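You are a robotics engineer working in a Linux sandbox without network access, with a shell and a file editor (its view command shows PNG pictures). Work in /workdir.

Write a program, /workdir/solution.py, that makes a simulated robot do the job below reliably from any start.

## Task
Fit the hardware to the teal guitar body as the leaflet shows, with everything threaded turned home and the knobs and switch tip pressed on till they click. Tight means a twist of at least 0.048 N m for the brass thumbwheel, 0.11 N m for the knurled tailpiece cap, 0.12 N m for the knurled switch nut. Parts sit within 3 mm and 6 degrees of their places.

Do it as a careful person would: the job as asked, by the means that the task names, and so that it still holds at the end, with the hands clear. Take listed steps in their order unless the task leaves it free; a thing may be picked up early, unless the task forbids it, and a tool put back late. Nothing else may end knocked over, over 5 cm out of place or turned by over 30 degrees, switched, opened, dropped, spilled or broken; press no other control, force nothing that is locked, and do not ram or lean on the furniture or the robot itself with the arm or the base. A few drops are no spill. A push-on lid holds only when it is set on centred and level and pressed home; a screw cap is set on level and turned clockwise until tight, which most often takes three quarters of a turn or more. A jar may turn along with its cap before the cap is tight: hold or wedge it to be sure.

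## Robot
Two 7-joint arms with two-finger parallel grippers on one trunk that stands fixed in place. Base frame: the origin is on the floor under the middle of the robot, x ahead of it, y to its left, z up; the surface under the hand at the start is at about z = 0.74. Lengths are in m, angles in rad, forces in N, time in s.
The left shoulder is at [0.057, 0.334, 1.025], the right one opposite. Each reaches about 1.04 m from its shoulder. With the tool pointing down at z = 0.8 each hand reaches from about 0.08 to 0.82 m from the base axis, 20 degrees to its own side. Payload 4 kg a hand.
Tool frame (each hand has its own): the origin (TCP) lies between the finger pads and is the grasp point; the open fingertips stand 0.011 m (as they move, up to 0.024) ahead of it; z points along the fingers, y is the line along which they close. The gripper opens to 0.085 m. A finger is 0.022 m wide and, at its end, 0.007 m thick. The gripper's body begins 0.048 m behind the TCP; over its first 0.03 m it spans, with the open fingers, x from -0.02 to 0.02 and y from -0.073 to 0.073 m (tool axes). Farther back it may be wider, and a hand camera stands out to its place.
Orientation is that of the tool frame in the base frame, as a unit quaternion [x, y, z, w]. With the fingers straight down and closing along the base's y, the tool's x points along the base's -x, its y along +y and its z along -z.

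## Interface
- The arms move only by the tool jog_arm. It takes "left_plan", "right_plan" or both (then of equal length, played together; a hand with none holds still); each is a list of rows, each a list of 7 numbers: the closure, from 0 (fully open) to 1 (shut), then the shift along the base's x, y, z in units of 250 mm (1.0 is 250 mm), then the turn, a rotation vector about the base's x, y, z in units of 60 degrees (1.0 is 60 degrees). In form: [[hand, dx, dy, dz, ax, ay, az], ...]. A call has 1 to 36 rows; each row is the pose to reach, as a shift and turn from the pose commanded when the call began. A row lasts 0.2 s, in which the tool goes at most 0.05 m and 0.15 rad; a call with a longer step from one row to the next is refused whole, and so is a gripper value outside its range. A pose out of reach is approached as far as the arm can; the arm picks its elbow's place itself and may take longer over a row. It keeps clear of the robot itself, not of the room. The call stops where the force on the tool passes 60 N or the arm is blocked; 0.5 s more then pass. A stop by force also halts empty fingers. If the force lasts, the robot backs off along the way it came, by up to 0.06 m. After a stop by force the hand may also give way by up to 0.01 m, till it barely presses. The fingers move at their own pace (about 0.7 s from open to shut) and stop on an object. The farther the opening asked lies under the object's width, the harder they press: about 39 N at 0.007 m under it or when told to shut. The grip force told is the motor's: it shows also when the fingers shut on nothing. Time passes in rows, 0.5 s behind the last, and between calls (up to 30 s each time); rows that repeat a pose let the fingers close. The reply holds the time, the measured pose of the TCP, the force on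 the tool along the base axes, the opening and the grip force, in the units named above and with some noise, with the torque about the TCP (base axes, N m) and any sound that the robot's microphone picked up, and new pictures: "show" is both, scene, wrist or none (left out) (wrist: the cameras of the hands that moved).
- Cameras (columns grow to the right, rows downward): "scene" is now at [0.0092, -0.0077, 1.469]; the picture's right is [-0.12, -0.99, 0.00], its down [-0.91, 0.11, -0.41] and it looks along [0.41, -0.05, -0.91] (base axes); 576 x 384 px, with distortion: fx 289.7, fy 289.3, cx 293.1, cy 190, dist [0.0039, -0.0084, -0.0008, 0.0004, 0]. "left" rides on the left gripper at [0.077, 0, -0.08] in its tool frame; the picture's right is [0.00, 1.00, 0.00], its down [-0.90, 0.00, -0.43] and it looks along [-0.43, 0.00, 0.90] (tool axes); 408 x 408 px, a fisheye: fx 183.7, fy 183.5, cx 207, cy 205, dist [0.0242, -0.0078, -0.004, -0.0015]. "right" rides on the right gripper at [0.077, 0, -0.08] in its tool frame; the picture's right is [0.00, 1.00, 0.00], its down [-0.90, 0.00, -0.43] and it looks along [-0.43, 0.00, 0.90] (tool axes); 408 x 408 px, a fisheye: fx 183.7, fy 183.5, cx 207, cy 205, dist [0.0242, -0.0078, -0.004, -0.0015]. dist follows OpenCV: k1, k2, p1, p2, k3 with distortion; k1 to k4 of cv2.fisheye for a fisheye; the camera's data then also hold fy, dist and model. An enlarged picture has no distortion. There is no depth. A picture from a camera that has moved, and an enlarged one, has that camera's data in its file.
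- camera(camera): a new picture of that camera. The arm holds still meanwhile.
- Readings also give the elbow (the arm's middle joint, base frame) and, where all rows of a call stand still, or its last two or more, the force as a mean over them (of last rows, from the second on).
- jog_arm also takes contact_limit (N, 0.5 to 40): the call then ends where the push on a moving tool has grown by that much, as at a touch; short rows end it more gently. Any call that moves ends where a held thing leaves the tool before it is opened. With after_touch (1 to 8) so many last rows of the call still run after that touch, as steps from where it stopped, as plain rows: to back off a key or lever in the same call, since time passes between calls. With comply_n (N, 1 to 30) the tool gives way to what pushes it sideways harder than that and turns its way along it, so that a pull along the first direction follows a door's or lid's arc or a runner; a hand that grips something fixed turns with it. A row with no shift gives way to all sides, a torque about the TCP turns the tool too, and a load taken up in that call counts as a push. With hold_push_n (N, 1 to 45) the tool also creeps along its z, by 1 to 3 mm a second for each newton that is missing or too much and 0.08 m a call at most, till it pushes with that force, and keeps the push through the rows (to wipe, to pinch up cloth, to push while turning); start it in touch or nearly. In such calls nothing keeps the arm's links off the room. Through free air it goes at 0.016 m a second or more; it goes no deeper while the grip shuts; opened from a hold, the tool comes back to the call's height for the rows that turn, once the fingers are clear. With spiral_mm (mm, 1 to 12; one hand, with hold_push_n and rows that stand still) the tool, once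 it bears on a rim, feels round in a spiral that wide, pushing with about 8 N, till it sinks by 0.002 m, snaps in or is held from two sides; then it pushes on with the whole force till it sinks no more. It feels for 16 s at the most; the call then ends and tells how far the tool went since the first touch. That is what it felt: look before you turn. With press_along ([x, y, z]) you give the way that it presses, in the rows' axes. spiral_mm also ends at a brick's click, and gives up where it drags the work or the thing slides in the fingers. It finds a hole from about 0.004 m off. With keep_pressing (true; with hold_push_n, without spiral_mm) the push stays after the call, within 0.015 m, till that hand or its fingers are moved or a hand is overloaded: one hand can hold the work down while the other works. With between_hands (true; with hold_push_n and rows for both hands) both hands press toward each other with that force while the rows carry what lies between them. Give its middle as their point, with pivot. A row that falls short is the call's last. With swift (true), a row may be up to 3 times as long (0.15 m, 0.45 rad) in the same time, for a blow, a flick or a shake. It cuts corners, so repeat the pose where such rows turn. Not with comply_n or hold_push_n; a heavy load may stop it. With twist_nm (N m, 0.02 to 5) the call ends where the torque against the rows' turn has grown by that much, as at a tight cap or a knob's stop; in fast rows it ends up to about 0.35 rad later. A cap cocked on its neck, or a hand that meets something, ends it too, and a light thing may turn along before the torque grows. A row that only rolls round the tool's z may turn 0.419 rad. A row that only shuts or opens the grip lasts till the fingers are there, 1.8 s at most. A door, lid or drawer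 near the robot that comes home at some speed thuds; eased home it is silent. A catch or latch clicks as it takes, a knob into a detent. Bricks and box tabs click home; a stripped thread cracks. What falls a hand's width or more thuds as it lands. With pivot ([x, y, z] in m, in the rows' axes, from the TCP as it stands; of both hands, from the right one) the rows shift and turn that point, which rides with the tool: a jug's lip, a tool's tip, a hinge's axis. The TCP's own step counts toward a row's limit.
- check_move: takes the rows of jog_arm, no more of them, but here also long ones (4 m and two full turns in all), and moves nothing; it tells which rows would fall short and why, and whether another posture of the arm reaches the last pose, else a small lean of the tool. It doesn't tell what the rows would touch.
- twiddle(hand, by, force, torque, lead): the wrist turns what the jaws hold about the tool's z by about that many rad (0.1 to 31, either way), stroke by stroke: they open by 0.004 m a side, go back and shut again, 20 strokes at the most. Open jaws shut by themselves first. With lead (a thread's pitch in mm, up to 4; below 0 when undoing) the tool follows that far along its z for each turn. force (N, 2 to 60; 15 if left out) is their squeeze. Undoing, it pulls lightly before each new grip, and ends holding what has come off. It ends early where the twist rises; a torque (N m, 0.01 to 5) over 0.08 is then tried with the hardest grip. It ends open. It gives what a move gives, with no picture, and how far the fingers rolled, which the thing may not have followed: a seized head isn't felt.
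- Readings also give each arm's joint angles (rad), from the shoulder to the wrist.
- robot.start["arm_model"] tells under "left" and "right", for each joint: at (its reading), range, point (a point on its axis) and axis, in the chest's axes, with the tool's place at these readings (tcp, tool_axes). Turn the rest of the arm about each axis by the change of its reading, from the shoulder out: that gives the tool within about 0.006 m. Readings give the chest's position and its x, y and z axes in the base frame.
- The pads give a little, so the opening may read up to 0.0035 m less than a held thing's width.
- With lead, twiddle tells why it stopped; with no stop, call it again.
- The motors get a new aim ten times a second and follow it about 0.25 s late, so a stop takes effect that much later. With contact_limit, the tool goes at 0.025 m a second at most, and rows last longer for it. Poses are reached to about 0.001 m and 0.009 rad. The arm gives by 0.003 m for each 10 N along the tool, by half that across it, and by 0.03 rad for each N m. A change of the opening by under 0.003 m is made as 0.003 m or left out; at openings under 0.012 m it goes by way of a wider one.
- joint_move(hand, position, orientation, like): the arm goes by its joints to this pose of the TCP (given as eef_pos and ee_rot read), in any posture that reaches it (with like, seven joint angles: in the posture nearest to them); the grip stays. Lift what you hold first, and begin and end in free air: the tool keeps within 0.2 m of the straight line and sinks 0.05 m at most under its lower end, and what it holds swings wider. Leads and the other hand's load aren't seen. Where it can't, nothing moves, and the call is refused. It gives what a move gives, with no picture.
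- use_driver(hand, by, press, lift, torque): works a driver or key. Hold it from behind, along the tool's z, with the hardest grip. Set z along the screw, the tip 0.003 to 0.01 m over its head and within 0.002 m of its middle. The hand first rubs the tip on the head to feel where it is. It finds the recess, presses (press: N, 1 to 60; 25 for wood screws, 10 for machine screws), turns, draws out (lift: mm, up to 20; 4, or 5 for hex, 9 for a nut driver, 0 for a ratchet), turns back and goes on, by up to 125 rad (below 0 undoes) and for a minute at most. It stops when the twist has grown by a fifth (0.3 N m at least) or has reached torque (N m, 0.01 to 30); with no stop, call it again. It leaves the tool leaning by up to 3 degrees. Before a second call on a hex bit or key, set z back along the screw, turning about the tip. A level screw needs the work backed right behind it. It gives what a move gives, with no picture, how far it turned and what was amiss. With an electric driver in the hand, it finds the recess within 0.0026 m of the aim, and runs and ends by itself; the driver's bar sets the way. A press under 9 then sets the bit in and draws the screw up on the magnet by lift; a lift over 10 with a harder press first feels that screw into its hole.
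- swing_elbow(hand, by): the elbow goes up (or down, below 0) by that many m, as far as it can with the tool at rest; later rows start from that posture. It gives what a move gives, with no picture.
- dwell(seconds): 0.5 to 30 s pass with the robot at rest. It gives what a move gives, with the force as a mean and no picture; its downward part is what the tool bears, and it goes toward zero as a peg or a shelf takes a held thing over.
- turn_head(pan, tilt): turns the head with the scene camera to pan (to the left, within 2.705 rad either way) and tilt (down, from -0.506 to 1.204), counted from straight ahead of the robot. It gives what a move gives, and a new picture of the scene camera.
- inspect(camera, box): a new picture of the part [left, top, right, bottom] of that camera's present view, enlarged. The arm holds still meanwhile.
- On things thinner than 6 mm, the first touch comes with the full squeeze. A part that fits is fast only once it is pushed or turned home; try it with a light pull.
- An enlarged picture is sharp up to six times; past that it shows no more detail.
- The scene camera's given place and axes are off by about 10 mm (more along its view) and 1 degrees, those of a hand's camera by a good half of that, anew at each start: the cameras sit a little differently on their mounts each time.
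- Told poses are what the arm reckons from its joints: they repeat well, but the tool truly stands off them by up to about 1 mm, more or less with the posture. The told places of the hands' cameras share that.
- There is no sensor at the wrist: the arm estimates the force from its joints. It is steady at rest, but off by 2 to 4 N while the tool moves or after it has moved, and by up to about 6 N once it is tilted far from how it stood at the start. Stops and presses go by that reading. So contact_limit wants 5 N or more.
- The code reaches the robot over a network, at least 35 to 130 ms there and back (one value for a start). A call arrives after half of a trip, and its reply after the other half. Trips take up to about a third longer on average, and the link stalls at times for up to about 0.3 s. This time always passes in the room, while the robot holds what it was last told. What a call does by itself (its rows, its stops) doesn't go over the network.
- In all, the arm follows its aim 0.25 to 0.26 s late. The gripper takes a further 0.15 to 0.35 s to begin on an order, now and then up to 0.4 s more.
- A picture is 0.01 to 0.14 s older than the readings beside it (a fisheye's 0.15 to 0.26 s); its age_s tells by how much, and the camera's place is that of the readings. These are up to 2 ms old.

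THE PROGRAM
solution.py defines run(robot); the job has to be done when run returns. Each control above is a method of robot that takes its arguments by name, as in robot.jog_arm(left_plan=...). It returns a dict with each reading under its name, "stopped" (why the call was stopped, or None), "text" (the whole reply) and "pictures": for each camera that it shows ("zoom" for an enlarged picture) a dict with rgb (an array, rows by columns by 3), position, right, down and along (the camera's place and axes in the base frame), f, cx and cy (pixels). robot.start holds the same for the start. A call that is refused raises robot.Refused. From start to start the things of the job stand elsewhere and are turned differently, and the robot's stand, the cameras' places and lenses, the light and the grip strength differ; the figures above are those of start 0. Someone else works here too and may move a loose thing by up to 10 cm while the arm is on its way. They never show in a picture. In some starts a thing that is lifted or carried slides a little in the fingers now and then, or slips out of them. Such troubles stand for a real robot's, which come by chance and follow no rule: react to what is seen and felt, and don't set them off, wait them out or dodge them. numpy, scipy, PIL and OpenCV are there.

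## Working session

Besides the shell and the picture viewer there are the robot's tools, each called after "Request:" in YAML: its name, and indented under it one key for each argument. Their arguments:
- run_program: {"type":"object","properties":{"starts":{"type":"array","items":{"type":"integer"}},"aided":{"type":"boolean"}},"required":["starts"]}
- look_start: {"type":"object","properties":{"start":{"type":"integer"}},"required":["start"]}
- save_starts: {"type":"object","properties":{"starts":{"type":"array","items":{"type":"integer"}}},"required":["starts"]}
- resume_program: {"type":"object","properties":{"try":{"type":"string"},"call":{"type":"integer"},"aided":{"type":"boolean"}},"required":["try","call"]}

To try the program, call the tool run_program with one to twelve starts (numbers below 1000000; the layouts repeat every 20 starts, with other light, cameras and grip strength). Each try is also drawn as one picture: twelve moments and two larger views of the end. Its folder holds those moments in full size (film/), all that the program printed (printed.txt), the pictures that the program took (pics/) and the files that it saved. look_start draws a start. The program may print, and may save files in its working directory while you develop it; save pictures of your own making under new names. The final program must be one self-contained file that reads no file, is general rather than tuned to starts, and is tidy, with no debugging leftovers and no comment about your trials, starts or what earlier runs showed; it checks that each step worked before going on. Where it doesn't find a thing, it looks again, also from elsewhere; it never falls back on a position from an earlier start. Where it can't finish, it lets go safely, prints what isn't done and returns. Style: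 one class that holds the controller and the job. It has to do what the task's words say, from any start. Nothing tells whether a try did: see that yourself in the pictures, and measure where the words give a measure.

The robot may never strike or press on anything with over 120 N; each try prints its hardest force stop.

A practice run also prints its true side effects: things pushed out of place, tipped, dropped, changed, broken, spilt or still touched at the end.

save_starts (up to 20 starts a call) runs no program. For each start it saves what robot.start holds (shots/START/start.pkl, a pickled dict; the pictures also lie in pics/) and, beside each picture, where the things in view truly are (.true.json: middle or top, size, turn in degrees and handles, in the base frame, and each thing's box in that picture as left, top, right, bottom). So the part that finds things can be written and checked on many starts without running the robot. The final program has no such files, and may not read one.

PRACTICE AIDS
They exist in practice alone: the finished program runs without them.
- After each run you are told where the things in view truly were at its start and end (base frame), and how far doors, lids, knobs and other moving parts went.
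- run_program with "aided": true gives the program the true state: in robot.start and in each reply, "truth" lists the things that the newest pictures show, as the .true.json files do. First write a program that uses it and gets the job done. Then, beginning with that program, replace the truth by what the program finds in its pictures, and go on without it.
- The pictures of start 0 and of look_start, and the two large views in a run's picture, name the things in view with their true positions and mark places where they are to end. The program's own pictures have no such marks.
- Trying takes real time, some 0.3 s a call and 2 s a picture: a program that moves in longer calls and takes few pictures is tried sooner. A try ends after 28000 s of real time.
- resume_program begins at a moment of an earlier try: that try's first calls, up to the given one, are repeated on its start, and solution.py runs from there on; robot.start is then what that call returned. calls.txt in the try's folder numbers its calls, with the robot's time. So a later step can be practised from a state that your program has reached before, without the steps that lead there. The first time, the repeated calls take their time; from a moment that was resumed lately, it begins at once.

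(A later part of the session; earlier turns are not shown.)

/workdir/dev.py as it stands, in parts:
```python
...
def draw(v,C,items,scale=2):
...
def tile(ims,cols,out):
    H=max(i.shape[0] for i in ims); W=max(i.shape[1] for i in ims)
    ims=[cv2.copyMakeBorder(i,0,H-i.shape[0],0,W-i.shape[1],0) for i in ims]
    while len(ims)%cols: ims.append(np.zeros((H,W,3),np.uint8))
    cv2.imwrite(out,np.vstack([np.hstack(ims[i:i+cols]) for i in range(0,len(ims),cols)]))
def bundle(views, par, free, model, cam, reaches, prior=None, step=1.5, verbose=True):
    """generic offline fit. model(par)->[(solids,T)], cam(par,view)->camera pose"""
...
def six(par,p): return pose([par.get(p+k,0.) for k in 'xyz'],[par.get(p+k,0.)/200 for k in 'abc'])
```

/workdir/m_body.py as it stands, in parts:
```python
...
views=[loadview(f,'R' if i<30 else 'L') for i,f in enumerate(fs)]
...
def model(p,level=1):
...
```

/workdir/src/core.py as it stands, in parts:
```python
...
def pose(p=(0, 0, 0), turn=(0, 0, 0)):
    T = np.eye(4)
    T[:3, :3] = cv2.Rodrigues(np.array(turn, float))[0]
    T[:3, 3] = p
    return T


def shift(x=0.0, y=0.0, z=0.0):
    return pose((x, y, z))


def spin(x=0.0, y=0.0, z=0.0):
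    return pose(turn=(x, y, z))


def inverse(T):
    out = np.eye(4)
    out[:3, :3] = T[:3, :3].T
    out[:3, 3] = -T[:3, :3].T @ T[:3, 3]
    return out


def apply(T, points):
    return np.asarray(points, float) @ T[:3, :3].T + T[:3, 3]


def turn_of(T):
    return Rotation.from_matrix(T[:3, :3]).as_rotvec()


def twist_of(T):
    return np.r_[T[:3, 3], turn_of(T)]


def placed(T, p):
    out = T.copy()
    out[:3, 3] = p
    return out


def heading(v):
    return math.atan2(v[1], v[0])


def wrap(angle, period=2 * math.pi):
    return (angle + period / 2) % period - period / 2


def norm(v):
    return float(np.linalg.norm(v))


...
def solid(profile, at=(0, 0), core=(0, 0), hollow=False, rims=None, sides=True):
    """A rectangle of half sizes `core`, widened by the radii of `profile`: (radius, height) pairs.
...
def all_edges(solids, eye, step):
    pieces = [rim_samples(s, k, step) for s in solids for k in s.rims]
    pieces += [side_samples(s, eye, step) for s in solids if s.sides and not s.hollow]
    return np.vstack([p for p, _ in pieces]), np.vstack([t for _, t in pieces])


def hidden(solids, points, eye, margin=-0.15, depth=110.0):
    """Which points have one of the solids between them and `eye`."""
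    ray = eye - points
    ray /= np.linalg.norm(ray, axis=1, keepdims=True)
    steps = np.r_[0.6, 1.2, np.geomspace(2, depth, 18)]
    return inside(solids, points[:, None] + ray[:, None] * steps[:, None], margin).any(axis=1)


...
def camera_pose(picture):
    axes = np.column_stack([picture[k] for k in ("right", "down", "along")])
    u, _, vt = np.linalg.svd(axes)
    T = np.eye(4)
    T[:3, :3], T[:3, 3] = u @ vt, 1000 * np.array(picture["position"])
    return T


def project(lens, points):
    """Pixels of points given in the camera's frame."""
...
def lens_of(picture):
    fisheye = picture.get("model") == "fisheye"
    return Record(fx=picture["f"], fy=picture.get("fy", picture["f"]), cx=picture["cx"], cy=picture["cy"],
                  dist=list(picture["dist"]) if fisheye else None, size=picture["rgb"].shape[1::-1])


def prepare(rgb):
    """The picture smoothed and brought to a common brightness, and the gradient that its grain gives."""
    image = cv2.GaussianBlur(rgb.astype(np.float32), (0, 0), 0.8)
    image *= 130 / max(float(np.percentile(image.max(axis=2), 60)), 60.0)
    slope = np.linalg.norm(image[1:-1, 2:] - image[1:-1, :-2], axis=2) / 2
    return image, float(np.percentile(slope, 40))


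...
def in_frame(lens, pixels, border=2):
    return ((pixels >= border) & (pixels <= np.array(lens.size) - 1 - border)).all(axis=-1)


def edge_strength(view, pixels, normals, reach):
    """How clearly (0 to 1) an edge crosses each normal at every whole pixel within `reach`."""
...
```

View /workdir/pics/a.png

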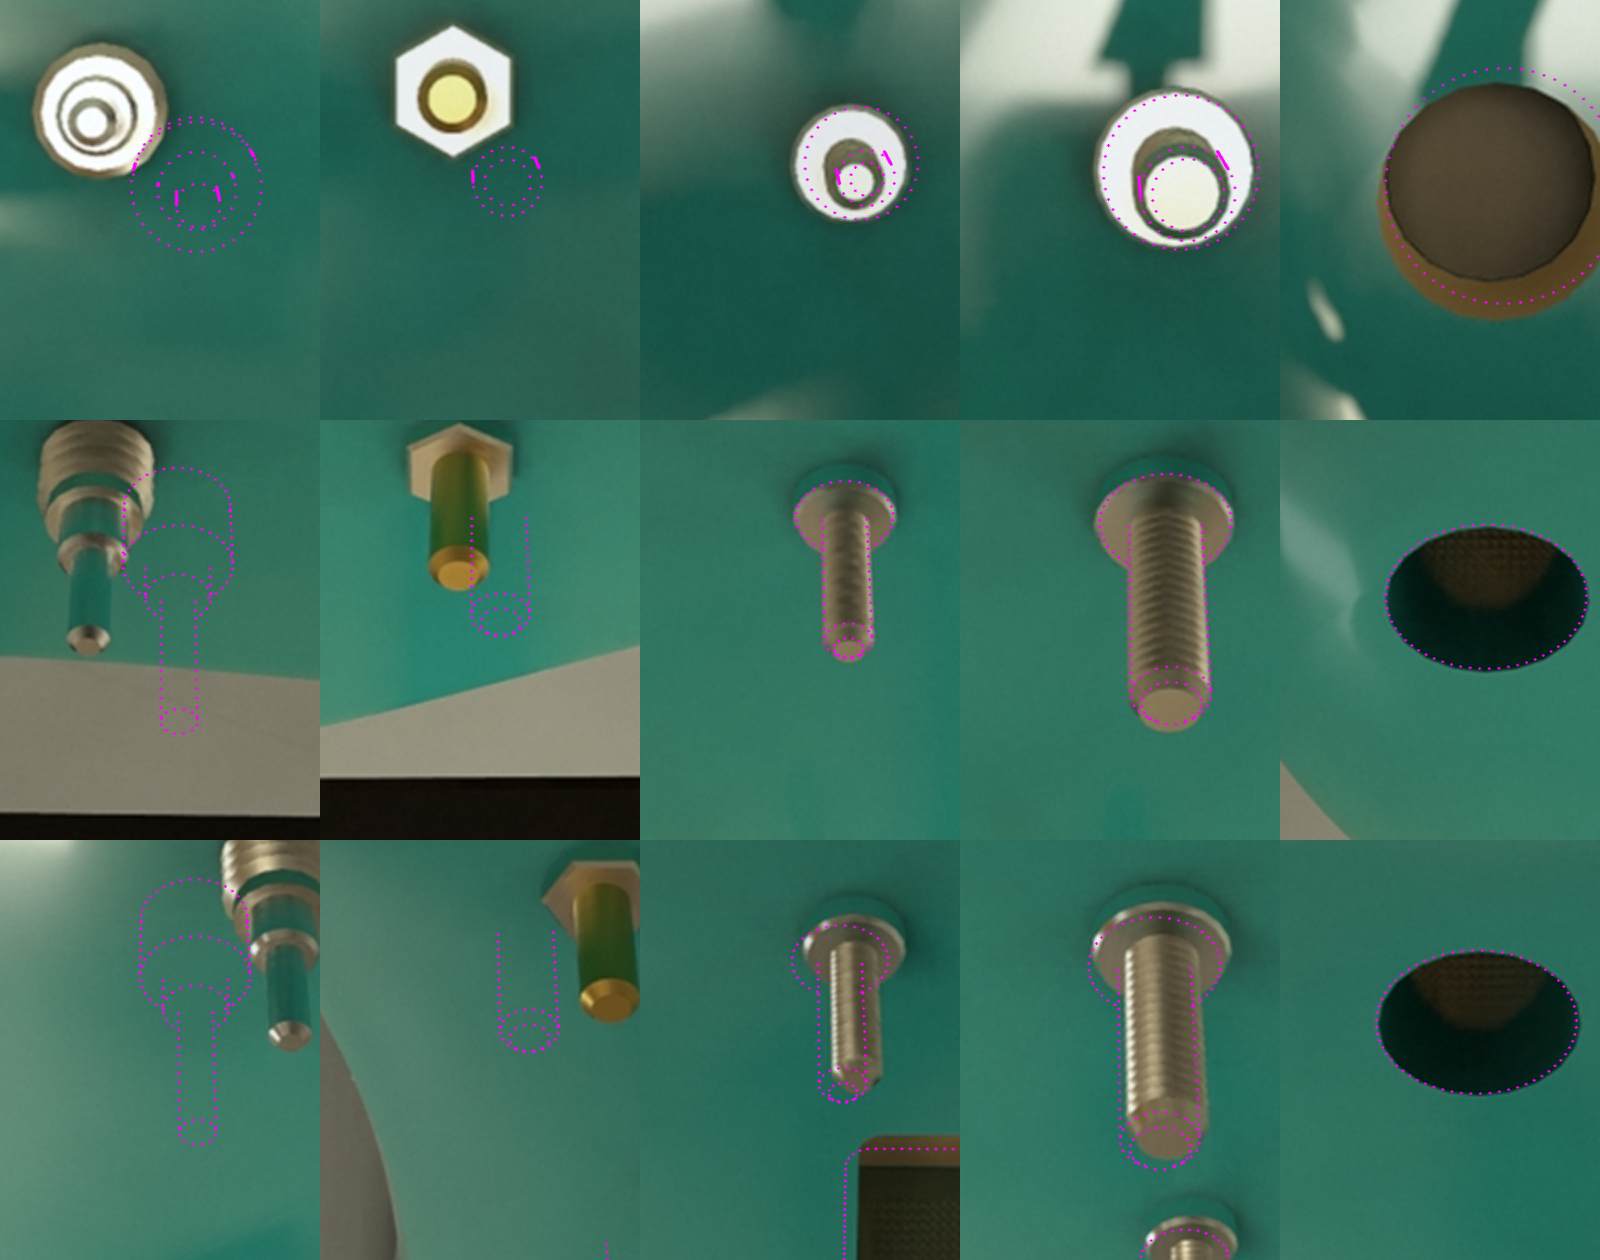

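```bash
cd /workdir
cat > src/motion.py <<'E'
# ---------------------------------------------------------------- the robot

HANDS = ("left", "right")
SIDE = {"left": 1, "right": -1}
SHOULDER = {"left": np.array([57.0, 334.0]), "right": np.array([57.0, -334.0])}
DOWN = spin(x=math.pi)
FULL_OPEN = 85.0


def upright(p, yaw=0.0, lean=0.0):
    """The tool pointing down at p, its camera toward `yaw`; a lean above 0 brings the camera lower."""
    return placed(spin(z=yaw) @ spin(y=lean) @ DOWN, p)


def split_yaw(T):
    """A tool's yaw, and the turn that then tips it from straight down."""
    q = Rotation.from_matrix((T @ DOWN)[:3, :3]).as_quat()
    yaw = wrap(2 * math.atan2(q[2], q[3]))
    return yaw, turn_of(spin(z=-yaw) @ T @ DOWN)


def bearing(hand, p):
    return heading(p[:2] - SHOULDER[hand])


class Setback(Exception):
    """A step didn't come out as it should."""


class GuitarJob:
    def __init__(self, robot):
        self.robot = robot
        self.state = robot.start
        self.closure = dict.fromkeys(HANDS, 0.0)
        self.fisheye = {h: lens_of(robot.start["pictures"][h]) for h in HANDS}
        self.mount = {h: inverse(self.tool(h)) @ camera_pose(robot.start["pictures"][h]) for h in HANDS}
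        self.mount = dict.fromkeys(HANDS, CAMERA_MOUNT)
        self.correction = {h: np.eye(4) for h in HANDS}
        self.moved_at = -1.0

    # ------------------------------------------------------------ moving

    def call(self, name, **arguments):
        self.state = getattr(self.robot, name)(**arguments)
        self.moved_at = self.state["time"]
        return self.state

    def tool(self, hand):
        T = shift(*(1000 * np.array(self.state[hand + "_eef_pos"])))
        T[:3, :3] = Rotation.from_quat(self.state[hand + "_ee_rot"]).as_matrix()
        return T

    def width(self, hand):
        return 1000 * self.state[hand + "_width"]

    def force(self, hand):
        return np.array(self.state[hand + "_ft_force"])

    def rows(self, hand, poses):
        start = self.tool(hand)
        return [[self.closure[hand], *((T[:3, 3] - start[:3, 3]) / 250), *(turn_of(T @ inverse(start)) * 3 / math.pi)]
                for T in poses]

    def jog(self, hand, poses, **options):
        return self.call("jog_arm", **{hand + "_plan": self.rows(hand, poses)}, **options)

    def path(self, hand, goals, pace):
        """Eased rows through the goals, turning the way round that keeps the wrist off its stops."""
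        here = self.tool(hand)
        yaw, tip = split_yaw(here)
        wound = bearing(hand, here[:3, 3]) - SIDE[hand] * self.state[hand + "_joint angles"][6]
        knots = [np.r_[here[:3, 3], wound + wrap(yaw - wound), tip]]
        for T in goals:
            yaw, tip = split_yaw(T)
            middle = bearing(hand, T[:3, 3])
            near = abs(wrap(yaw - knots[-1][3])) < 0.3
            centre = knots[-1][3] if near else middle
            knots.append(np.r_[T[:3, 3], centre + wrap(yaw - centre), tip])
        knots = np.array(knots)
        steps = np.diff(knots, axis=0)
        cost = np.maximum(np.linalg.norm(steps[:, :3], axis=1) / (47 * pace), np.linalg.norm(steps[:, 3:], axis=1) / 0.135)
        marks = np.r_[0, np.cumsum(cost + 1e-6)]
        count = math.ceil(marks[-1] + 0.9) if marks[-1] > 0.3 else 1
        speeds = np.minimum(1, 0.55 * np.minimum(np.arange(count) + 1, count - np.arange(count)))
        along = np.cumsum(speeds) / speeds.sum() * marks[-1]
        between = np.column_stack([np.interp(along, marks, column) for column in knots.T])
        return [placed(spin(z=k[3]) @ pose(turn=k[4:]) @ DOWN, k[:3]) for k in between]

    def move(self, hand, *goals, pace=1.0):
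        poses = self.path(hand, goals, pace)
        while poses:
            here = self.tool(hand)
            count = next((i for i, T in enumerate(poses[:36]) if norm(turn_of(T @ inverse(here))) > 2.8), 36)
            reply = self.jog(hand, poses[:count])
            if reply["stopped"]:
                raise Setback(f"the {hand} arm was stopped: {reply['stopped']}")
            poses = poses[count:]

    def set_opening(self, hand, width):
        self.closure[hand] = float(np.clip(1 - width / FULL_OPEN, 0, 1))
        return self.call("jog_arm", **{hand + "_plan": [[self.closure[hand]] + [0] * 6]})

    def rest(self, seconds=0.5):
        self.state = self.robot.dwell(seconds=seconds)

    # ------------------------------------------------------------ looking

    def camera(self, hand):
        return self.tool(hand) @ self.mount[hand] @ self.correction[hand]

    def look(self, hand, points=None, margin=8.0):
        """A picture from a hand's camera at rest, enlarged to the points if any are given."""
        if self.state["time"] - self.moved_at < 0.4:
            self.rest()
        if points is None:
            picture = self.robot.camera(camera=hand)["pictures"][hand]
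        else:
            seen = apply(inverse(self.camera(hand)), np.atleast_2d(points))
            pixels = project(self.fisheye[hand], seen)
            pad = margin * self.fisheye[hand].fx / np.linalg.norm(seen, axis=1).min()
            half = max(np.ptp(pixels, axis=0).max() / 2 + pad, 34)
            middle = np.clip((pixels.min(axis=0) + pixels.max(axis=0)) / 2, half, np.array(self.fisheye[hand].size) - half)
            box = [int(round(v)) for v in (*(middle - half), *(middle + half))]
            picture = self.robot.inspect(camera=hand, box=box)["pictures"]["zoom"]
        image, grain = prepare(picture["rgb"])
        return Record(hand=hand, told=camera_pose(picture), lens=lens_of(picture), image=image, grain=grain,
                      rgb=picture["rgb"], width=self.width(hand))
E
sed -i '/self.mount = {h: inverse/d' src/motion.py
sed -i 's/^FULL_OPEN = 85.0/FULL_OPEN = 85.0\nCAMERA_MOUNT = shift(77, 0, -80) @ spin(y=-0.4451) @ spin(z=math.pi \/ 2)/' src/motion.py
cat > exp1.py <<'E'

import pickle
def run(robot):
    j=GuitarJob(robot); out=[]
    for h in HANDS: print(twist_of(inverse(j.tool(h)@CAMERA_MOUNT)@camera_pose(robot.start['pictures'][h])).round(4))
    def camto(h,c,yaw,lean):
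        T=upright((0,0,0),yaw,lean); j.move(h,placed(T,np.array(c)-apply(T,CAMERA_MOUNT[:3,3])))
    def snap(h,X,m,tag):
        v=j.look(h,X,m); v.tag=tag; v.image=None; out.append(v)
    j.move('left',upright((420,420,1020))); j.move('right',upright((420,-350,1020)))
    feats={'neck':(465,-146,768,36),'cav2':(465,-72,783,44),'cav1':(465,14,783,44),'posts':(465,90,795,52),'sw':(370,-62,795,40),'pots':(347,45,792,42),'jack':(370,140,788,42)}
    for h in ('right','left'):
        s=SIDE[h]
        for n,(c,yaw,lean) in enumerate((((520,-60,1000),0,-0.2),((540,90,1080),0,0),((450,-s*100,980),-s*1.5,-0.1),((430,s*120,1010),s*1.4,0.0),((340,-s*60,1000),-s*2.6,-0.1),((600,20,960),0,0.15))):
            camto(h,c,yaw,lean); print(h,n,j.state[h+'_joint angles'],j.tool(h)[:3,3])
            for k,f in feats.items(): snap(h,f[:3],f[3],('body',h+str(n),k))
        j.move(h,upright((420,s*400,1000)))
    def tour(h,items):
        for yaw,off in ((0,0.1),(0.,0.85),(1.57,0.7),(-1.57,0.85)):
            for name,X,m in items:
                H,lean=(190,-0.33) if off<0.3 else (135,0)
                camto(h,np.array(X)+[H*np.tan(off)*np.cos(yaw),H*np.tan(off)*np.sin(yaw),H],yaw,lean); snap(h,X,m,('part',name,yaw))
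        j.move(h,upright((420,SIDE[h]*400,1000)))
    tour('right',[('washer',[335,-290,755],30),('nut',[335,-345,757],30),('tip',[400,-405,755],30),('pad',[405,-308,755],45),('silver',[486,-323,762],47),('black',[483,-492,755],47),('ring',[589,-452,755],57)])
    tour('left',[('amber',[357,367,756],30),('wheel',[430,355,756],30),('cap',[474,301,755],30),('bridge',[505,360,754],52),('bar',[607,379,755],60),('jack',[599,271,761],30)])
    for h in ('right','left'):
        j.move(h,upright((330,SIDE[h]*480,830),SIDE[h]*2.0))
        for w in (85,70,55,40,25,12):
            j.set_opening(h,w); j.rest(); T=j.tool(h)
            for sy in ((-1,1) if w>30 else (0,)): snap(h,apply(T,[0,sy*w/2,5]),27,('finger',h,w))
    pickle.dump([vars(v)|{'lens':vars(v.lens)} for v in out],open('views.pkl','wb'))
E
cat src/core.py src/motion.py exp1.py > solution.py
```

```text
(no output)
```

Request:
run_program:
  starts: [0]

```text
start 0: the program ran to its end; ended at 296 s after 324 calls; force stops 0; side effects: none; picture: runs/008_start0/film.png
truly, at the start (base frame, m): teal guitar body middle [0.465, -0.015, 0.774], turned -90.0 degrees; grey foam pad middle [0.405, -0.308, 0.754], turned 0.0 degrees; silver neck pickup middle [0.486, -0.323, 0.762], turned 0.0 degrees; cream pickup ring middle [0.61, -0.304, 0.752], turned 163.0 degrees; grey foam pad middle [0.386, -0.475, 0.751], turned 126.0 degrees; black bridge pickup middle [0.483, -0.492, 0.754], turned 99.0 degrees; cream pickup ring middle [0.589, -0.452, 0.752], turned -140.0 degrees; saddle bridge middle [0.505, 0.36, 0.754], turned 0.0 degrees; tailpiece bar middle [0.607, 0.379, 0.755], turned 92.0 degrees; round jack plate middle [0.599, 0.271, 0.761], turned 66.0 degrees; cream switch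 washer middle [0.335, -0.29, 0.756], turned 180.0 degrees; brass thumbwheel middle [0.43, 0.405, 0.757], turned 180.0 degrees; knurled tailpiece cap middle [0.488, 0.234, 0.755], turned -131.0 degrees; brass thumbwheel middle [0.43, 0.355, 0.757], turned 180.0 degrees; knurled tailpiece cap middle [0.474, 0.301, 0.755], turned -26.0 degrees; black volume knob middle [0.556, 0.439, 0.753], turned -9.0 degrees
truly, at the end (base frame, m): teal guitar body middle [0.465, -0.015, 0.774], turned -90.0 degrees; grey foam pad middle [0.405, -0.308, 0.754], turned 0.0 degrees; silver neck pickup middle [0.486, -0.323, 0.762], turned 0.0 degrees; cream pickup ring middle [0.61, -0.304, 0.752], turned 163.0 degrees; grey foam pad middle [0.386, -0.475, 0.751], turned 126.0 degrees; black bridge pickup middle [0.483, -0.492, 0.754], turned 99.0 degrees; cream pickup ring middle [0.589, -0.452, 0.752], turned -140.0 degrees; saddle bridge middle [0.505, 0.36, 0.754], turned 0.0 degrees; tailpiece bar middle [0.607, 0.379, 0.755], turned 92.0 degrees; round jack plate middle [0.599, 0.271, 0.761], turned 66.0 degrees; cream switch washer middle [0.335, -0.29, 0.756], turned 180.0 degrees; brass thumbwheel middle [0.43, 0.405, 0.757], turned 180.0 degrees; knurled tailpiece cap middle [0.488, 0.234, 0.755], turned -131.0 degrees; brass thumbwheel middle [0.43, 0.355, 0.757], turned 180.0 degrees; knurled tailpiece cap middle [0.474, 0.301, 0.755], turned -26.0 degrees; black volume knob middle [0.556, 0.439, 0.753], turned -9.0 degrees
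[ 7.540e-01 -8.490e-02  1.811e-01 -6.000e-04 -6.000e-04 -7.000e-04]
[ 3.000e-01 -6.277e-01 -7.780e-02  3.000e-04  5.000e-04 -1.100e-03]
right 0 [0.504, 0.469, -0.229, 1.77, 0.325, 0.787, -0.913] [459.9 -61.  906.8]
right 1 [0.668, 0.723, -0.309, 0.983, 0.204, 1.468, -0.923] [ 462.9   89.7 1000.2]
right 2 [0.307, 0.723, -0.696, 1.513, 0.457, 0.993, 0.401] [445.4  32.6 892.3]
right 3 [0.71, 0.459, 0.059, 1.655, -0.031, 1.026, -2.037] [417.  -44.7 930.1]
right 4 [0.204, 0.787, -0.986, 1.511, 0.579, 1.189, 1.339] [398.8  24.9 912.3]
right 5 [0.478, 0.859, -0.286, 1.077, 0.119, 1.34, -0.712] [512.3  19.9 892.4]
left 0 [0.588, 0.674, -0.452, 1.454, 0.522, 1.009, -1.21] [460.6 -59.7 906.2]
left 1 [0.155, 0.482, -0.595, 1.468, 0.278, 1.271, -0.775] [ 462.6   90.  1000.4]
left 2 [0.215, 0.798, -0.904, 1.508, 0.635, 1.065, 0.272] [445.3 -31.9 892.4]
left 3 [0.564, 0.473, -0.164, 1.642, 0.091, 1.035, -2.152] [416.9  44.3 929.6]
left 4 [0.145, 0.894, -1.189, 1.503, 0.747, 1.288, 1.206] [398.7 -25.  911.9]
left 5 [0.304, 0.848, -0.525, 1.182, 0.298, 1.316, -0.789] [511.9  20.9 892.5]
```

```bash
cd /workdir; cat >> dev.py <<'E'
def loadviews(path):
    out=[]
    for d in pickle.load(open(path,'rb')):
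        v=Record(**d); v.lens=Record(**v.lens); v.image,v.grain=prepare(v.rgb); out.append(v)
    return out
CAMERA_MOUNT = shift(77, 0, -80) @ spin(y=-0.4451) @ spin(z=math.pi / 2)
E
python3 - <<'E'
from dev import *
import re
V=loadviews('runs/008_start0/views.pkl')
L=[l for l in open('runs/008_start0/printed.txt') if l[:4] in('righ','left')]
for l in L:
    h,n=l.split()[:2]; p=np.array(l.split('[')[-1].strip(']\n ').split(),float)
    vs=[v for v in V if v.tag[1]==h+n]
    print(h,n,[ (v.told@inverse(CAMERA_MOUNT))[:3,3]-p for v in (vs[0],vs[1],vs[-1])])
for i in range(20):
    s=pickle.load(open(f'shots/{i}/start.pkl','rb')); o=[]
    for h in('left','right'):
        T=shift(*(1000*np.array(s[h+'_eef_pos']))); T[:3,:3]=Rotation.from_quat(s[h+'_ee_rot']).as_matrix()
        o.append((inverse(T)@camera_pose(s['pictures'][h]))[:3,3])
    if i<6: print(o)
E
```

```text
right 0 [array([-0.65,  0.17, -0.26]), array([-0.65,  0.17, -0.26]), array([-0.64,  0.17, -0.17])]
right 1 [array([-0.13, -0.03,  0.02]), array([-0.12, -0.02,  0.02]), array([-0.12,  0.07,  0.02])]
right 2 [array([-0.49,  0.17, -0.26]), array([-0.49,  0.17, -0.26]), array([-0.47,  0.17, -0.16])]
right 3 [array([-0.99, -0.15, -0.15]), array([-0.99, -0.05, -0.14]), array([-0.98, -0.04, -0.04])]
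right 4 [array([-0.72,  0.03,  0.02]), array([-0.72,  0.03,  0.02]), array([-0.73,  0.03, -0.08])]
right 5 [array([-0.83, -0.32,  0.22]), array([-0.72, -0.32,  0.22]), array([-0.83, -0.33,  0.13])]
left 0 [array([-0.1 ,  0.33,  0.41]), array([-0.  ,  0.33,  0.41]), array([-0.01,  0.34,  0.32])]
left 1 [array([ 0.08,  0.4 , -0.35]), array([ 0.08,  0.4 , -0.35]), array([ 0.09,  0.4 , -0.36])]
left 2 [array([0.  , 1.53, 0.17]), array([-0.  ,  1.53,  0.17]), array([-0.02,  1.53,  0.07])]
left 3 [array([ 0.22,  1.02, -0.46]), array([ 0.21,  1.02, -0.46]), array([ 0.11,  1.02, -0.46])]
left 4 [array([0.06, 1.17, 0.01]), array([0.06, 1.17, 0.01]), array([ 0.04,  1.17, -0.1 ])]
left 5 [array([-0.36,  0.33, -0.09]), array([-0.36,  0.33, -0.09]), array([-0.37,  0.34, -0.18])]
[array([ 77.  ,   0.75, -79.8 ]), array([ 77.6,   0.3, -79.8])]
[array([ 76.18,   0.15, -79.91]), array([ 76.9,   0.6, -79.7])]
[array([ 77.6 ,   0.74, -79.8 ]), array([ 77.5,  -0.1, -79.9])]
[array([ 76.4,   1. , -79.8]), array([ 77.36,   0.5 , -80.05])]
[array([ 76.54,  -0.45, -79.85]), array([ 76.8,  -0.2, -79.6])]
[array([ 76.7,  -0.9, -79.6]), array([ 76.1,   0.1, -79.9])]
```

```bash
cd /workdir; cat > m_body3.py <<'E'
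from m_body import *
ALL=loadviews('runs/008_start0/views.pkl')
V=[v for v in ALL if v.tag[0]=='body']
for v in V: v.key=v.tag[1]; v.hand=v.hand[0].upper()
if __name__=='__main__':
    par=pickle.load(open('par1.pkl','rb'))
    m0=lambda p: model(p,0)
    F=cams+['top','cy1','cy2','ca','cb','jx','jy','jr','Bx','Bc','hx','hy1','hy2','hz','hr']
    W=[v for v in V if v.tag[2] in('neck','cav1','cav2','jack')]
    bundle(W,par,F,m0,cam,[10,8,6,4,3,3],step=2)
    print({k:round(float(par[k]),2) for k in F})
    keys=sorted({v.key for v in V}); nuis=[f'@{i}.{k}' for i in keys for k in 'xyz']
    for k in nuis: par[k]=0.
    bundle(W,par,F+nuis,m0,cam,[3,3,2,2],step=2,prior={k:(0,0.3) for k in nuis})
    print({k:round(float(par[k]),2) for k in F}); 
    for k in keys: print(k,(apply(six(par,'@'+k+'.'),[465,0,783])-[465,0,783]))
    pickle.dump(par,open('par2.pkl','wb'))
E
time python3 m_body3.py
```

```text
reach 10 n 4178 rms 1.29 w 0.60
reach 8 n 4168 rms 0.94 w 0.62
reach 6 n 4167 rms 0.77 w 0.58
reach 4 n 4181 rms 0.56 w 0.51
reach 3 n 4182 rms 0.43 w 0.48
reach 3 n 4176 rms 0.40 w 0.50
{'Lx': -3.47, 'Ly': 0.47, 'Lz': -2.29, 'La': -1.7, 'Lb': 0.52, 'Lc': -0.22, 'Rx': 4.79, 'Ry': 3.14, 'Rz': 6.92, 'Ra': 0.33, 'Rb': 0.59, 'Rc': -2.03, 'top': 42.99, 'cy1': 29.21, 'cy2': -56.66, 'ca': 35.92, 'cb': 19.95, 'jx': -71.83, 'jy': 173.01, 'jr': 10.31, 'Bx': 464.28, 'Bc': 0.35, 'hx': 17.97, 'hy1': -110.55, 'hy2': -152.44, 'hz': 27.3, 'hr': 2.11}
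reach 3 n 4177 rms 0.37 w 0.52
reach 3 n 4178 rms 0.26 w 0.61
reach 2 n 4175 rms 0.20 w 0.58
reach 2 n 4174 rms 0.20 w 0.58
{'Lx': -3.57, 'Ly': 1.16, 'Lz': -2.29, 'La': -1.3, 'Lb': 0.54, 'Lc': -0.33, 'Rx': 4.98, 'Ry': 3.14, 'Rz': 6.89, 'Ra': 0.36, 'Rb': 0.43, 'Rc': -2.03, 'top': 42.98, 'cy1': 29.27, 'cy2': -56.6, 'ca': 35.92, 'cb': 19.95, 'jx': -71.89, 'jy': 173.03, 'jr': 10.31, 'Bx': 464.3, 'Bc': 0.29, 'hx': 17.96, 'hy1': -110.49, 'hy2': -152.43, 'hz': 27.26, 'hr': 2.1}
left0 [-0.08 -0.11  0.01]
left1 [-0.   -0.   -0.05]
left2 [ 0.29 -0.07 -0.02]
left3 [-0.21 -0.46  0.34]
left4 [-0.37  0.12 -0.2 ]
left5 [ 0.23 -0.01 -0.1 ]
right0 [0.07 0.08 0.04]
right1 [-0.03 -0.11 -0.13]
right2 [ 0.01 -0.03  0.09]
right3 [-0.02  0.07 -0.08]
right4 [ 0.09  0.23 -0.01]
right5 [0.02 0.29 0.12]
real	0m14.190s
user	0m13.522s
sys	0m0.811s
```

```bash
cd /workdir; ls . src
cat > m_posts.py <<'E'
from m_body3 import *
par=pickle.load(open('par2.pkl','rb'))
B=six(par,'B')@shift(z=par['top'])
def score(sol,T,views):
    tot=0;n=0
    for v in views:
        M=inverse(cam(par,v))@T; eye=inverse(M)[:3,3]
        P,t=all_edges(sol,eye,1.2); u=project(v.lens,apply(M,P)); ok=in_frame(v.lens,u,4)
        if ok.mean()<0.9: continue
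        ok&=~hidden(sol,P,eye); d=project(v.lens,apply(M,P+.1*t))-u; d/=np.linalg.norm(d,axis=1)[:,None]+1e-9
        s,o=edge_strength(v,u[ok],d[ok][:,::-1]*(1,-1),2); tot+=s.max(1).sum(); n+=ok.sum()
    return tot/max(n,1)
def post(p): return [solid([(p['r0'],0),(p['r0'],p['h0'])],rims=[1],sides=False),solid([(p['r'],p['h0']),(p['r'],p['h']-p['c']),(p['r']-p['c'],p['h'])],rims=[1,2])]
def pot(p): return [solid([(p['r'],2),(p['r'],p['h']-p['c']),(p['r']-p['c'],p['h'])],rims=[1,2])]
def sw(p): return [solid([(p['r0'],0),(p['r0'],p['h0']-p['c0']),(p['r0']-p['c0'],p['h0'])],rims=[0,2]),solid([(p['r1'],p['h0']),(p['r1'],p['h1'])],rims=[1]),solid([(p['r'],p['h1']),(p['r'],p['h']-p['c']),(p['r']-p['c'],p['h'])],rims=[1,2])]
P0=dict(r0=5,h0=2.2,r=2.3,h=19,c=.9); S0=dict(r0=7,h0=2.7,r=3.9,h=25.5,c=1); K0=dict(r=3,h=16,c=1); W0=dict(r0=6,h0=8,c0=.8,r1=3.3,h1=13,r=2,h=26,c=.9)
jobs=[('post',post,P0,(s*37,81.5)) for s in(1,-1)]+[('stud',post,S0,(s*41,129.5)) for s in(1,-1)]+[('pot',pot,K0,a) for a in((-97,-20),(-110,30),(-124,80),(-114,130))]+[('sw',sw,W0,(-98,-76))]
ims=[]
for name,f,p0,at in jobs:
    p=dict(par)|p0
    vs=[v for v in V if in_frame(v.lens,project(v.lens,apply(inverse(cam(par,v))@B,[[*at,10]])),40).all()]
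    if name in('pot','sw'):
        best=max((score(f(p),B@shift(at[0]+dx,at[1]+dy),vs[::4]),at[0]+dx,at[1]+dy) for dx in np.arange(-6,7,1.) for dy in np.arange(-6,7,1.)); at=best[1:]
    p['X'],p['Y']=at
    m=lambda p:[(f(p),B@shift(p['X'],p['Y']))]
    bundle(vs,p,['X','Y','h'],m,cam,[6,5,4],step=1,verbose=0)
    bundle(vs,p,['X','Y']+list(p0),m,cam,[4,3,3,2,2],step=1,verbose=0)
    print(name,len(vs),{k:round(float(p[k]),2) for k in ['X','Y']+list(p0)},flush=True)
    v=vs[len(vs)//2]; u=project(v.lens,apply(inverse(cam(par,v))@B,[*at,12])).astype(int)*3
    ims.append(draw(v,cam(par,v),m(p),3)[max(u[1]-150,0):u[1]+150,max(u[0]-150,0):u[0]+150])
tile(ims,5,'pics/a.png')
E
time python3 m_posts.py
```

```text
.:
dev.py
devbase.py
exp1.py
lib0.py
m_body.py
m_body2.py
m_body3.py
mont.py
par0.pkl
par1.pkl
par2.pkl
pics
runs
shots
solution.py
src
start0
truth.pkl

src:
core.py
motion.py
post 12 {'X': 36.99, 'Y': 81.18, 'r0': 5.09, 'h0': 2.61, 'r': 2.39, 'h': 18.89, 'c': 0.97}
post 11 {'X': -36.82, 'Y': 81.15, 'r0': 5.25, 'h0': 2.32, 'r': 2.46, 'h': 19.1, 'c': 1.09}
stud 12 {'X': 40.92, 'Y': 129.13, 'r0': 6.98, 'h0': 3.05, 'r': 3.95, 'h': 24.81, 'c': 1.01}
stud 15 {'X': -40.88, 'Y': 129.11, 'r0': 6.93, 'h0': 3.16, 'r': 3.93, 'h': 24.94, 'c': 1.0}
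pot 12 {'X': -90.86, 'Y': -14.41, 'r': 2.89, 'h': 15.71, 'c': 1.11}
pot 12 {'X': -104.17, 'Y': 36.8, 'r': 2.98, 'h': 15.55, 'c': 0.99}
pot 13 {'X': -117.76, 'Y': 85.17, 'r': 2.93, 'h': 15.97, 'c': 1.0}
pot 13 {'X': -113.79, 'Y': 133.15, 'r': 2.93, 'h': 15.96, 'c': 1.01}
sw 12 {'X': -93.94, 'Y': -71.11, 'r0': 6.15, 'h0': 7.73, 'c0': 0.93, 'r1': 3.11, 'h1': 13.12, 'r': 1.57, 'h': 25.07, 'c': 0.59}
real	0m9.744s
user	0m9.220s
sys	0m0.600s
```

View /workdir/pics/a.png

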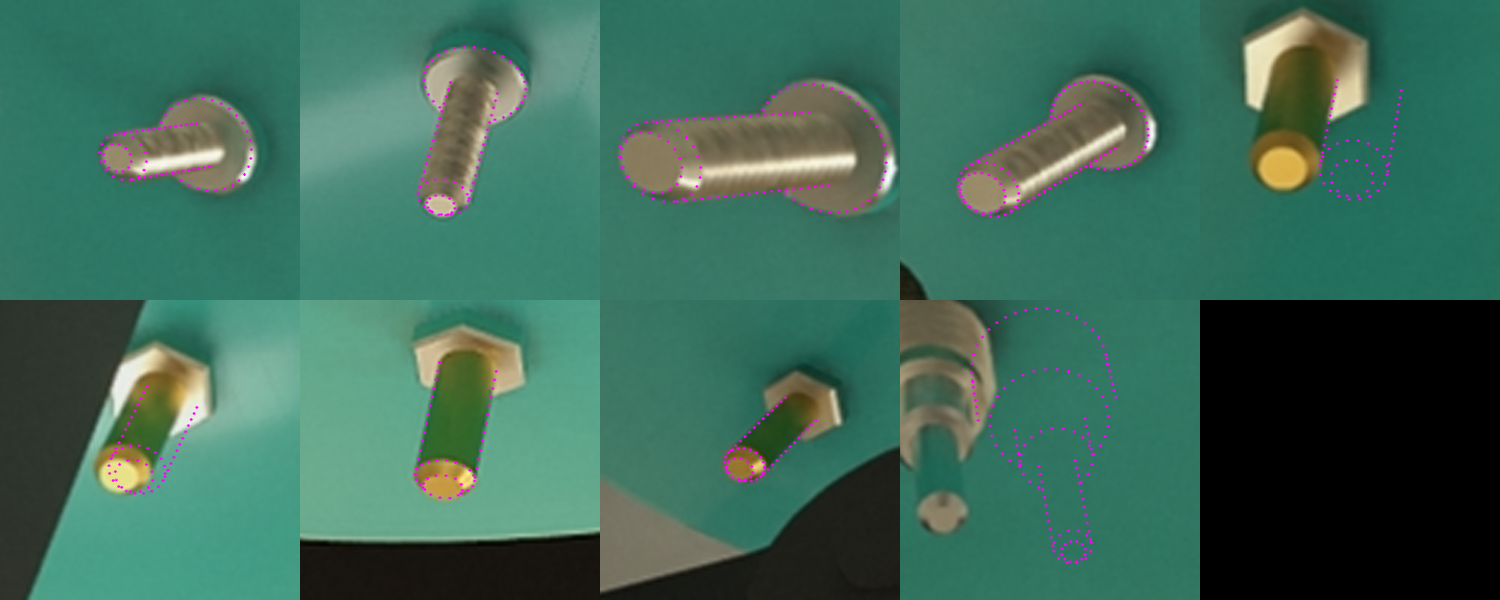

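```bash
cd /workdir; sed -i 's/((-97,-20),(-110,30),(-124,80),(-114,130))/((-90,-9),(-104,39),(-118,85),(-114,133))/; s/(-98,-76)/(-89,-63)/' m_posts.py; python3 m_posts.py | tail -5; cat > m_parts.py <<'E'
from m_body3 import *
par=pickle.load(open('par2.pkl','rb'))
PV=[v for v in ALL if v.tag[0]=='part']
for i,v in enumerate(PV): v.key='p%d'%i; v.hand=v.hand[0].upper()
def box(a,b,r,prof,**k): return solid([(r-i,z) for i,z in prof],core=(a-r,b-r),**k)
def dots(r,z,xs,ys): return [solid([(r,z-.1),(r,z)],at=(x,y),rims=[1],sides=False) for x in xs for y in ys]
def hole(r,h,**k): return solid([(r,0),(r,h)],hollow=True,**k)
def six_(p): return [(i-2.5)*p for i in range(6)]
M={
'washer':(lambda p:[solid([(p['r'],0),(p['r'],p['h'])]),hole(p['ri'],p['h'])],dict(r=15,h=2,ri=6.3),(335,-290,755,0)),
'nut':(lambda p:[solid([(p['r'],0),(p['r'],p['h'])]),hole(p['ri'],p['h'])],dict(r=9.3,h=6,ri=6.2),(335,-340,755,0)),
'tip':(lambda p:[solid([(p['r0'],0),(p['r'],p['h0']),(p['r'],p['h1']),(p['r1'],p['h'])],rims=[0,3])],dict(r0=4,r=5,h0=3,h1=14,r1=3.7,h=18),(400,-402,748,0)),
'pad':(lambda p:[box(p['a'],p['b'],.5,[(0,0),(0,p['h'])])],dict(a=33,b=17,h=12),(405,-308,748,90)),
'silver':(lambda p:[box(p['a'],p['b'],3,[(0,0),(0,p['h'])])]+dots(p['r'],p['h']+.2,six_(p['px']),(p['py'],-p['py'])),dict(a=35,b=19,h=27.5,r=2.3,px=10.4,py=9.5),(486,-323,748,90)),
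'black':(lambda p:[box(p['a'],p['b'],3,[(0,0),(0,p['h0'])])]+[solid([(p['rb'],p['h0']),(p['rb'],p['h'])],at=(0,s*p['py']),core=(p['cb'],0),rims=[1]) for s in(1,-1)]+dots(p['r'],p['h']+.5,six_(p['px']),(p['py'],-p['py'])),dict(a=35,b=19,h0=24,h=27,rb=9.2,cb=25,r=2.3,px=10.4,py=9.5),(483,-492,740,189)),
'ring':(lambda p:[box(p['a'],p['b'],3,[(0,0),(0,p['h'])]),box(p['ai'],p['bi'],2,[(0,0),(0,p['h'])],hollow=True)],dict(a=44,b=23.5,h=9,ai=36,bi=20),(589,-452,748,-50)),
'amber':(lambda p:[solid([(p['r0'],0),(p['r'],p['h1']),(p['r1'],p['h'])],rims=[0,1])]+dots(p['rd'],p['h']+.3,[0],[0]),dict(r0=11.5,r=11,h1=14,r1=9,h=16.5,rd=5.7),(358,367,748,0)),
'wheel':(lambda p:[solid([(p['r'],0),(p['r'],p['h'])]),hole(p['ri'],p['h'])],dict(r=9,h=5,ri=2.7),(430,355,755,0)),
'cap':(lambda p:[solid([(p['r'],0),(p['r'],p['h'])])],dict(r=8,h=14),(474,301,748,0)),
'bridge':(lambda p:[box(p['a'],p['b'],.3,[(0,0),(0,p['h'])])]+[hole(p['ri'],p['h'],at=(s*p['x'],0)) for s in(1,-1)],dict(a=44,b=7,h=9,ri=3.2,x=37),(505,360,748,90)),
'bar':(lambda p:[box(p['a'],p['b'],.3,[(0,0),(0,p['h'])])]+[hole(p['ri'],p['h'],at=(s*p['x'],0)) for s in(1,-1)],dict(a=51,b=9,h=14,ri=4.7,x=41),(607,379,748,2)),
'jack':(lambda p:[solid([(p['r0'],0),(p['r0'],p['h0'])],rims=[0]),solid([(p['r'],p['h0']),(p['r'],p['h1'])]),solid([(p['r2'],p['h1']),(p['r2'],p['h2'])],rims=[1]),solid([(p['r3'],p['h2']),(p['r3'],p['h'])],rims=[1]),solid([(p['ri'],10),(p['ri'],p['h'])],hollow=True,rims=[1])],dict(r0=9.5,h0=18,r=16,h1=20,r2=7.5,h2=22.5,r3=4.7,h=25.5,ri=3.1),(599,271,748,0)),
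}
def score(sol,T,views):
    tot=0;n=0
    for v in views:
        M=inverse(cam(par,v))@T; eye=inverse(M)[:3,3]
        P,t=all_edges(sol,eye,2); u=project(v.lens,apply(M,P)); ok=in_frame(v.lens,u,4)&~hidden(sol,P,eye); d=project(v.lens,apply(M,P+.1*t))-u; d/=np.linalg.norm(d,axis=1)[:,None]+1e-9
        s,o=edge_strength(v,u[ok],d[ok][:,::-1]*(1,-1),3); tot+=s.max(1).sum(); n+=ok.sum()
    return tot/max(n,1)
ims=[]
for name,(f,p0,at) in M.items():
    vs=[v for v in PV if v.tag[1]==name]; p=dict(par)|p0
    R=7 if name in('nut','tip','amber') else 2
    best=max((score(f(p),shift(at[0]+dx,at[1]+dy,at[2])@spin(z=math.radians(at[3])),vs),at[0]+dx,at[1]+dy) for dx in np.arange(-R,R+1,1.) for dy in np.arange(-R,R+1,1.))
    p.update(X=best[1],Y=best[2],Z=at[2],W=at[3])
    m=lambda p:[(f(p),shift(p['X'],p['Y'],p['Z'])@spin(z=math.radians(p['W'])))]
    nu=[f'@{v.key}.{k}' for v in vs for k in 'xyz']
    for k in nu: p[k]=0.
    pr={k:(0,.15) for k in nu}
    bundle(vs,p,['X','Y','Z','W'],m,cam,[10,8,6],step=1,verbose=0)
    bundle(vs,p,['X','Y','Z','W']+list(p0)+nu,m,cam,[8,6,5,4,3,3,3],step=1,verbose=0,prior=pr)
    print(name,{k:round(float(p[k]),2) for k in ['X','Y','Z','W']+list(p0)},flush=True)
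    for v in (vs[0],vs[2]):
        im=draw(v,cam(p,v),m(p),2)
        if name in('washer','nut','tip','amber','wheel','cap','jack'): im=im[190:630,190:630]
        ims.append(cv2.resize(im,(270,270),interpolation=cv2.INTER_AREA) if name in('washer','nut','tip','amber','wheel','cap','jack') else cv2.resize(im,(270,270),interpolation=cv2.INTER_AREA))
tile(ims,7,'pics/b.png')
E
time python3 m_parts.py
```

```text
pot 10 {'X': -89.79, 'Y': -8.64, 'r': 2.92, 'h': 16.03, 'c': 1.0}
pot 12 {'X': -103.78, 'Y': 38.29, 'r': 2.93, 'h': 15.99, 'c': 1.01}
pot 13 {'X': -117.76, 'Y': 85.17, 'r': 2.93, 'h': 15.97, 'c': 1.0}
pot 13 {'X': -113.79, 'Y': 133.15, 'r': 2.93, 'h': 15.96, 'c': 1.01}
sw 12 {'X': -91.87, 'Y': -60.64, 'r0': 5.89, 'h0': 7.77, 'c0': 0.61, 'r1': 3.39, 'h1': 13.33, 'r': 1.92, 'h': 25.87, 'c': 0.99}
washer {'X': 334.21, 'Y': -289.9, 'Z': 753.88, 'W': 0.0, 'r': 14.96, 'h': 2.02, 'ri': 6.41}
nut {'X': 334.29, 'Y': -344.73, 'Z': 753.85, 'W': -0.0, 'r': 9.64, 'h': 6.02, 'ri': 6.28}
tip {'X': 402.18, 'Y': -401.84, 'Z': 745.75, 'W': 0.0, 'r0': 4.02, 'r': 4.94, 'h0': 5.25, 'h1': 15.04, 'r1': 3.8, 'h': 18.13}
pad {'X': 404.09, 'Y': -307.77, 'Z': 747.1, 'W': 90.01, 'a': 32.79, 'b': 16.73, 'h': 11.4}
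silver {'X': 485.3, 'Y': -322.89, 'Z': 747.34, 'W': 90.49, 'a': 34.55, 'b': 18.74, 'h': 27.34, 'r': 2.49, 'px': 10.19, 'py': 9.49}
black {'X': 482.28, 'Y': -491.73, 'Z': 739.12, 'W': 189.3, 'a': 34.77, 'b': 18.84, 'h0': 24.12, 'h': 27.27, 'rb': 9.14, 'cb': 25.7, 'r': 2.33, 'px': 10.18, 'py': 9.52}
ring {'X': 588.31, 'Y': -451.81, 'Z': 746.78, 'W': -50.13, 'a': 43.7, 'b': 23.24, 'h': 8.83, 'ai': 35.6, 'bi': 19.61}
amber {'X': 357.69, 'Y': 367.88, 'Z': 747.82, 'W': -0.0, 'r0': 11.47, 'r': 11.07, 'h1': 14.22, 'r1': 9.63, 'h': 16.37, 'rd': 5.71}
wheel {'X': 428.97, 'Y': 355.03, 'Z': 754.73, 'W': 0.0, 'r': 8.8, 'h': 5.01, 'ri': 2.66}
cap {'X': 473.28, 'Y': 301.04, 'Z': 747.81, 'W': 0.0, 'r': 7.82, 'h': 13.54}
bridge {'X': 504.22, 'Y': 360.09, 'Z': 747.19, 'W': 90.08, 'a': 43.71, 'b': 6.65, 'h': 8.59, 'ri': 3.15, 'x': 36.91}
bar {'X': 606.45, 'Y': 379.32, 'Z': 747.61, 'W': 2.29, 'a': 50.46, 'b': 8.81, 'h': 13.4, 'ri': 4.6, 'x': 40.77}
jack {'X': 597.93, 'Y': 271.33, 'Z': 748.08, 'W': 0.0, 'r0': 9.45, 'h0': 19.73, 'r': 15.95, 'h1': 19.82, 'r2': 7.5, 'h2': 23.19, 'r3': 4.52, 'h': 25.57, 'ri': 3.15}
real	0m15.952s
user	0m15.714s
sys	0m0.433s
```

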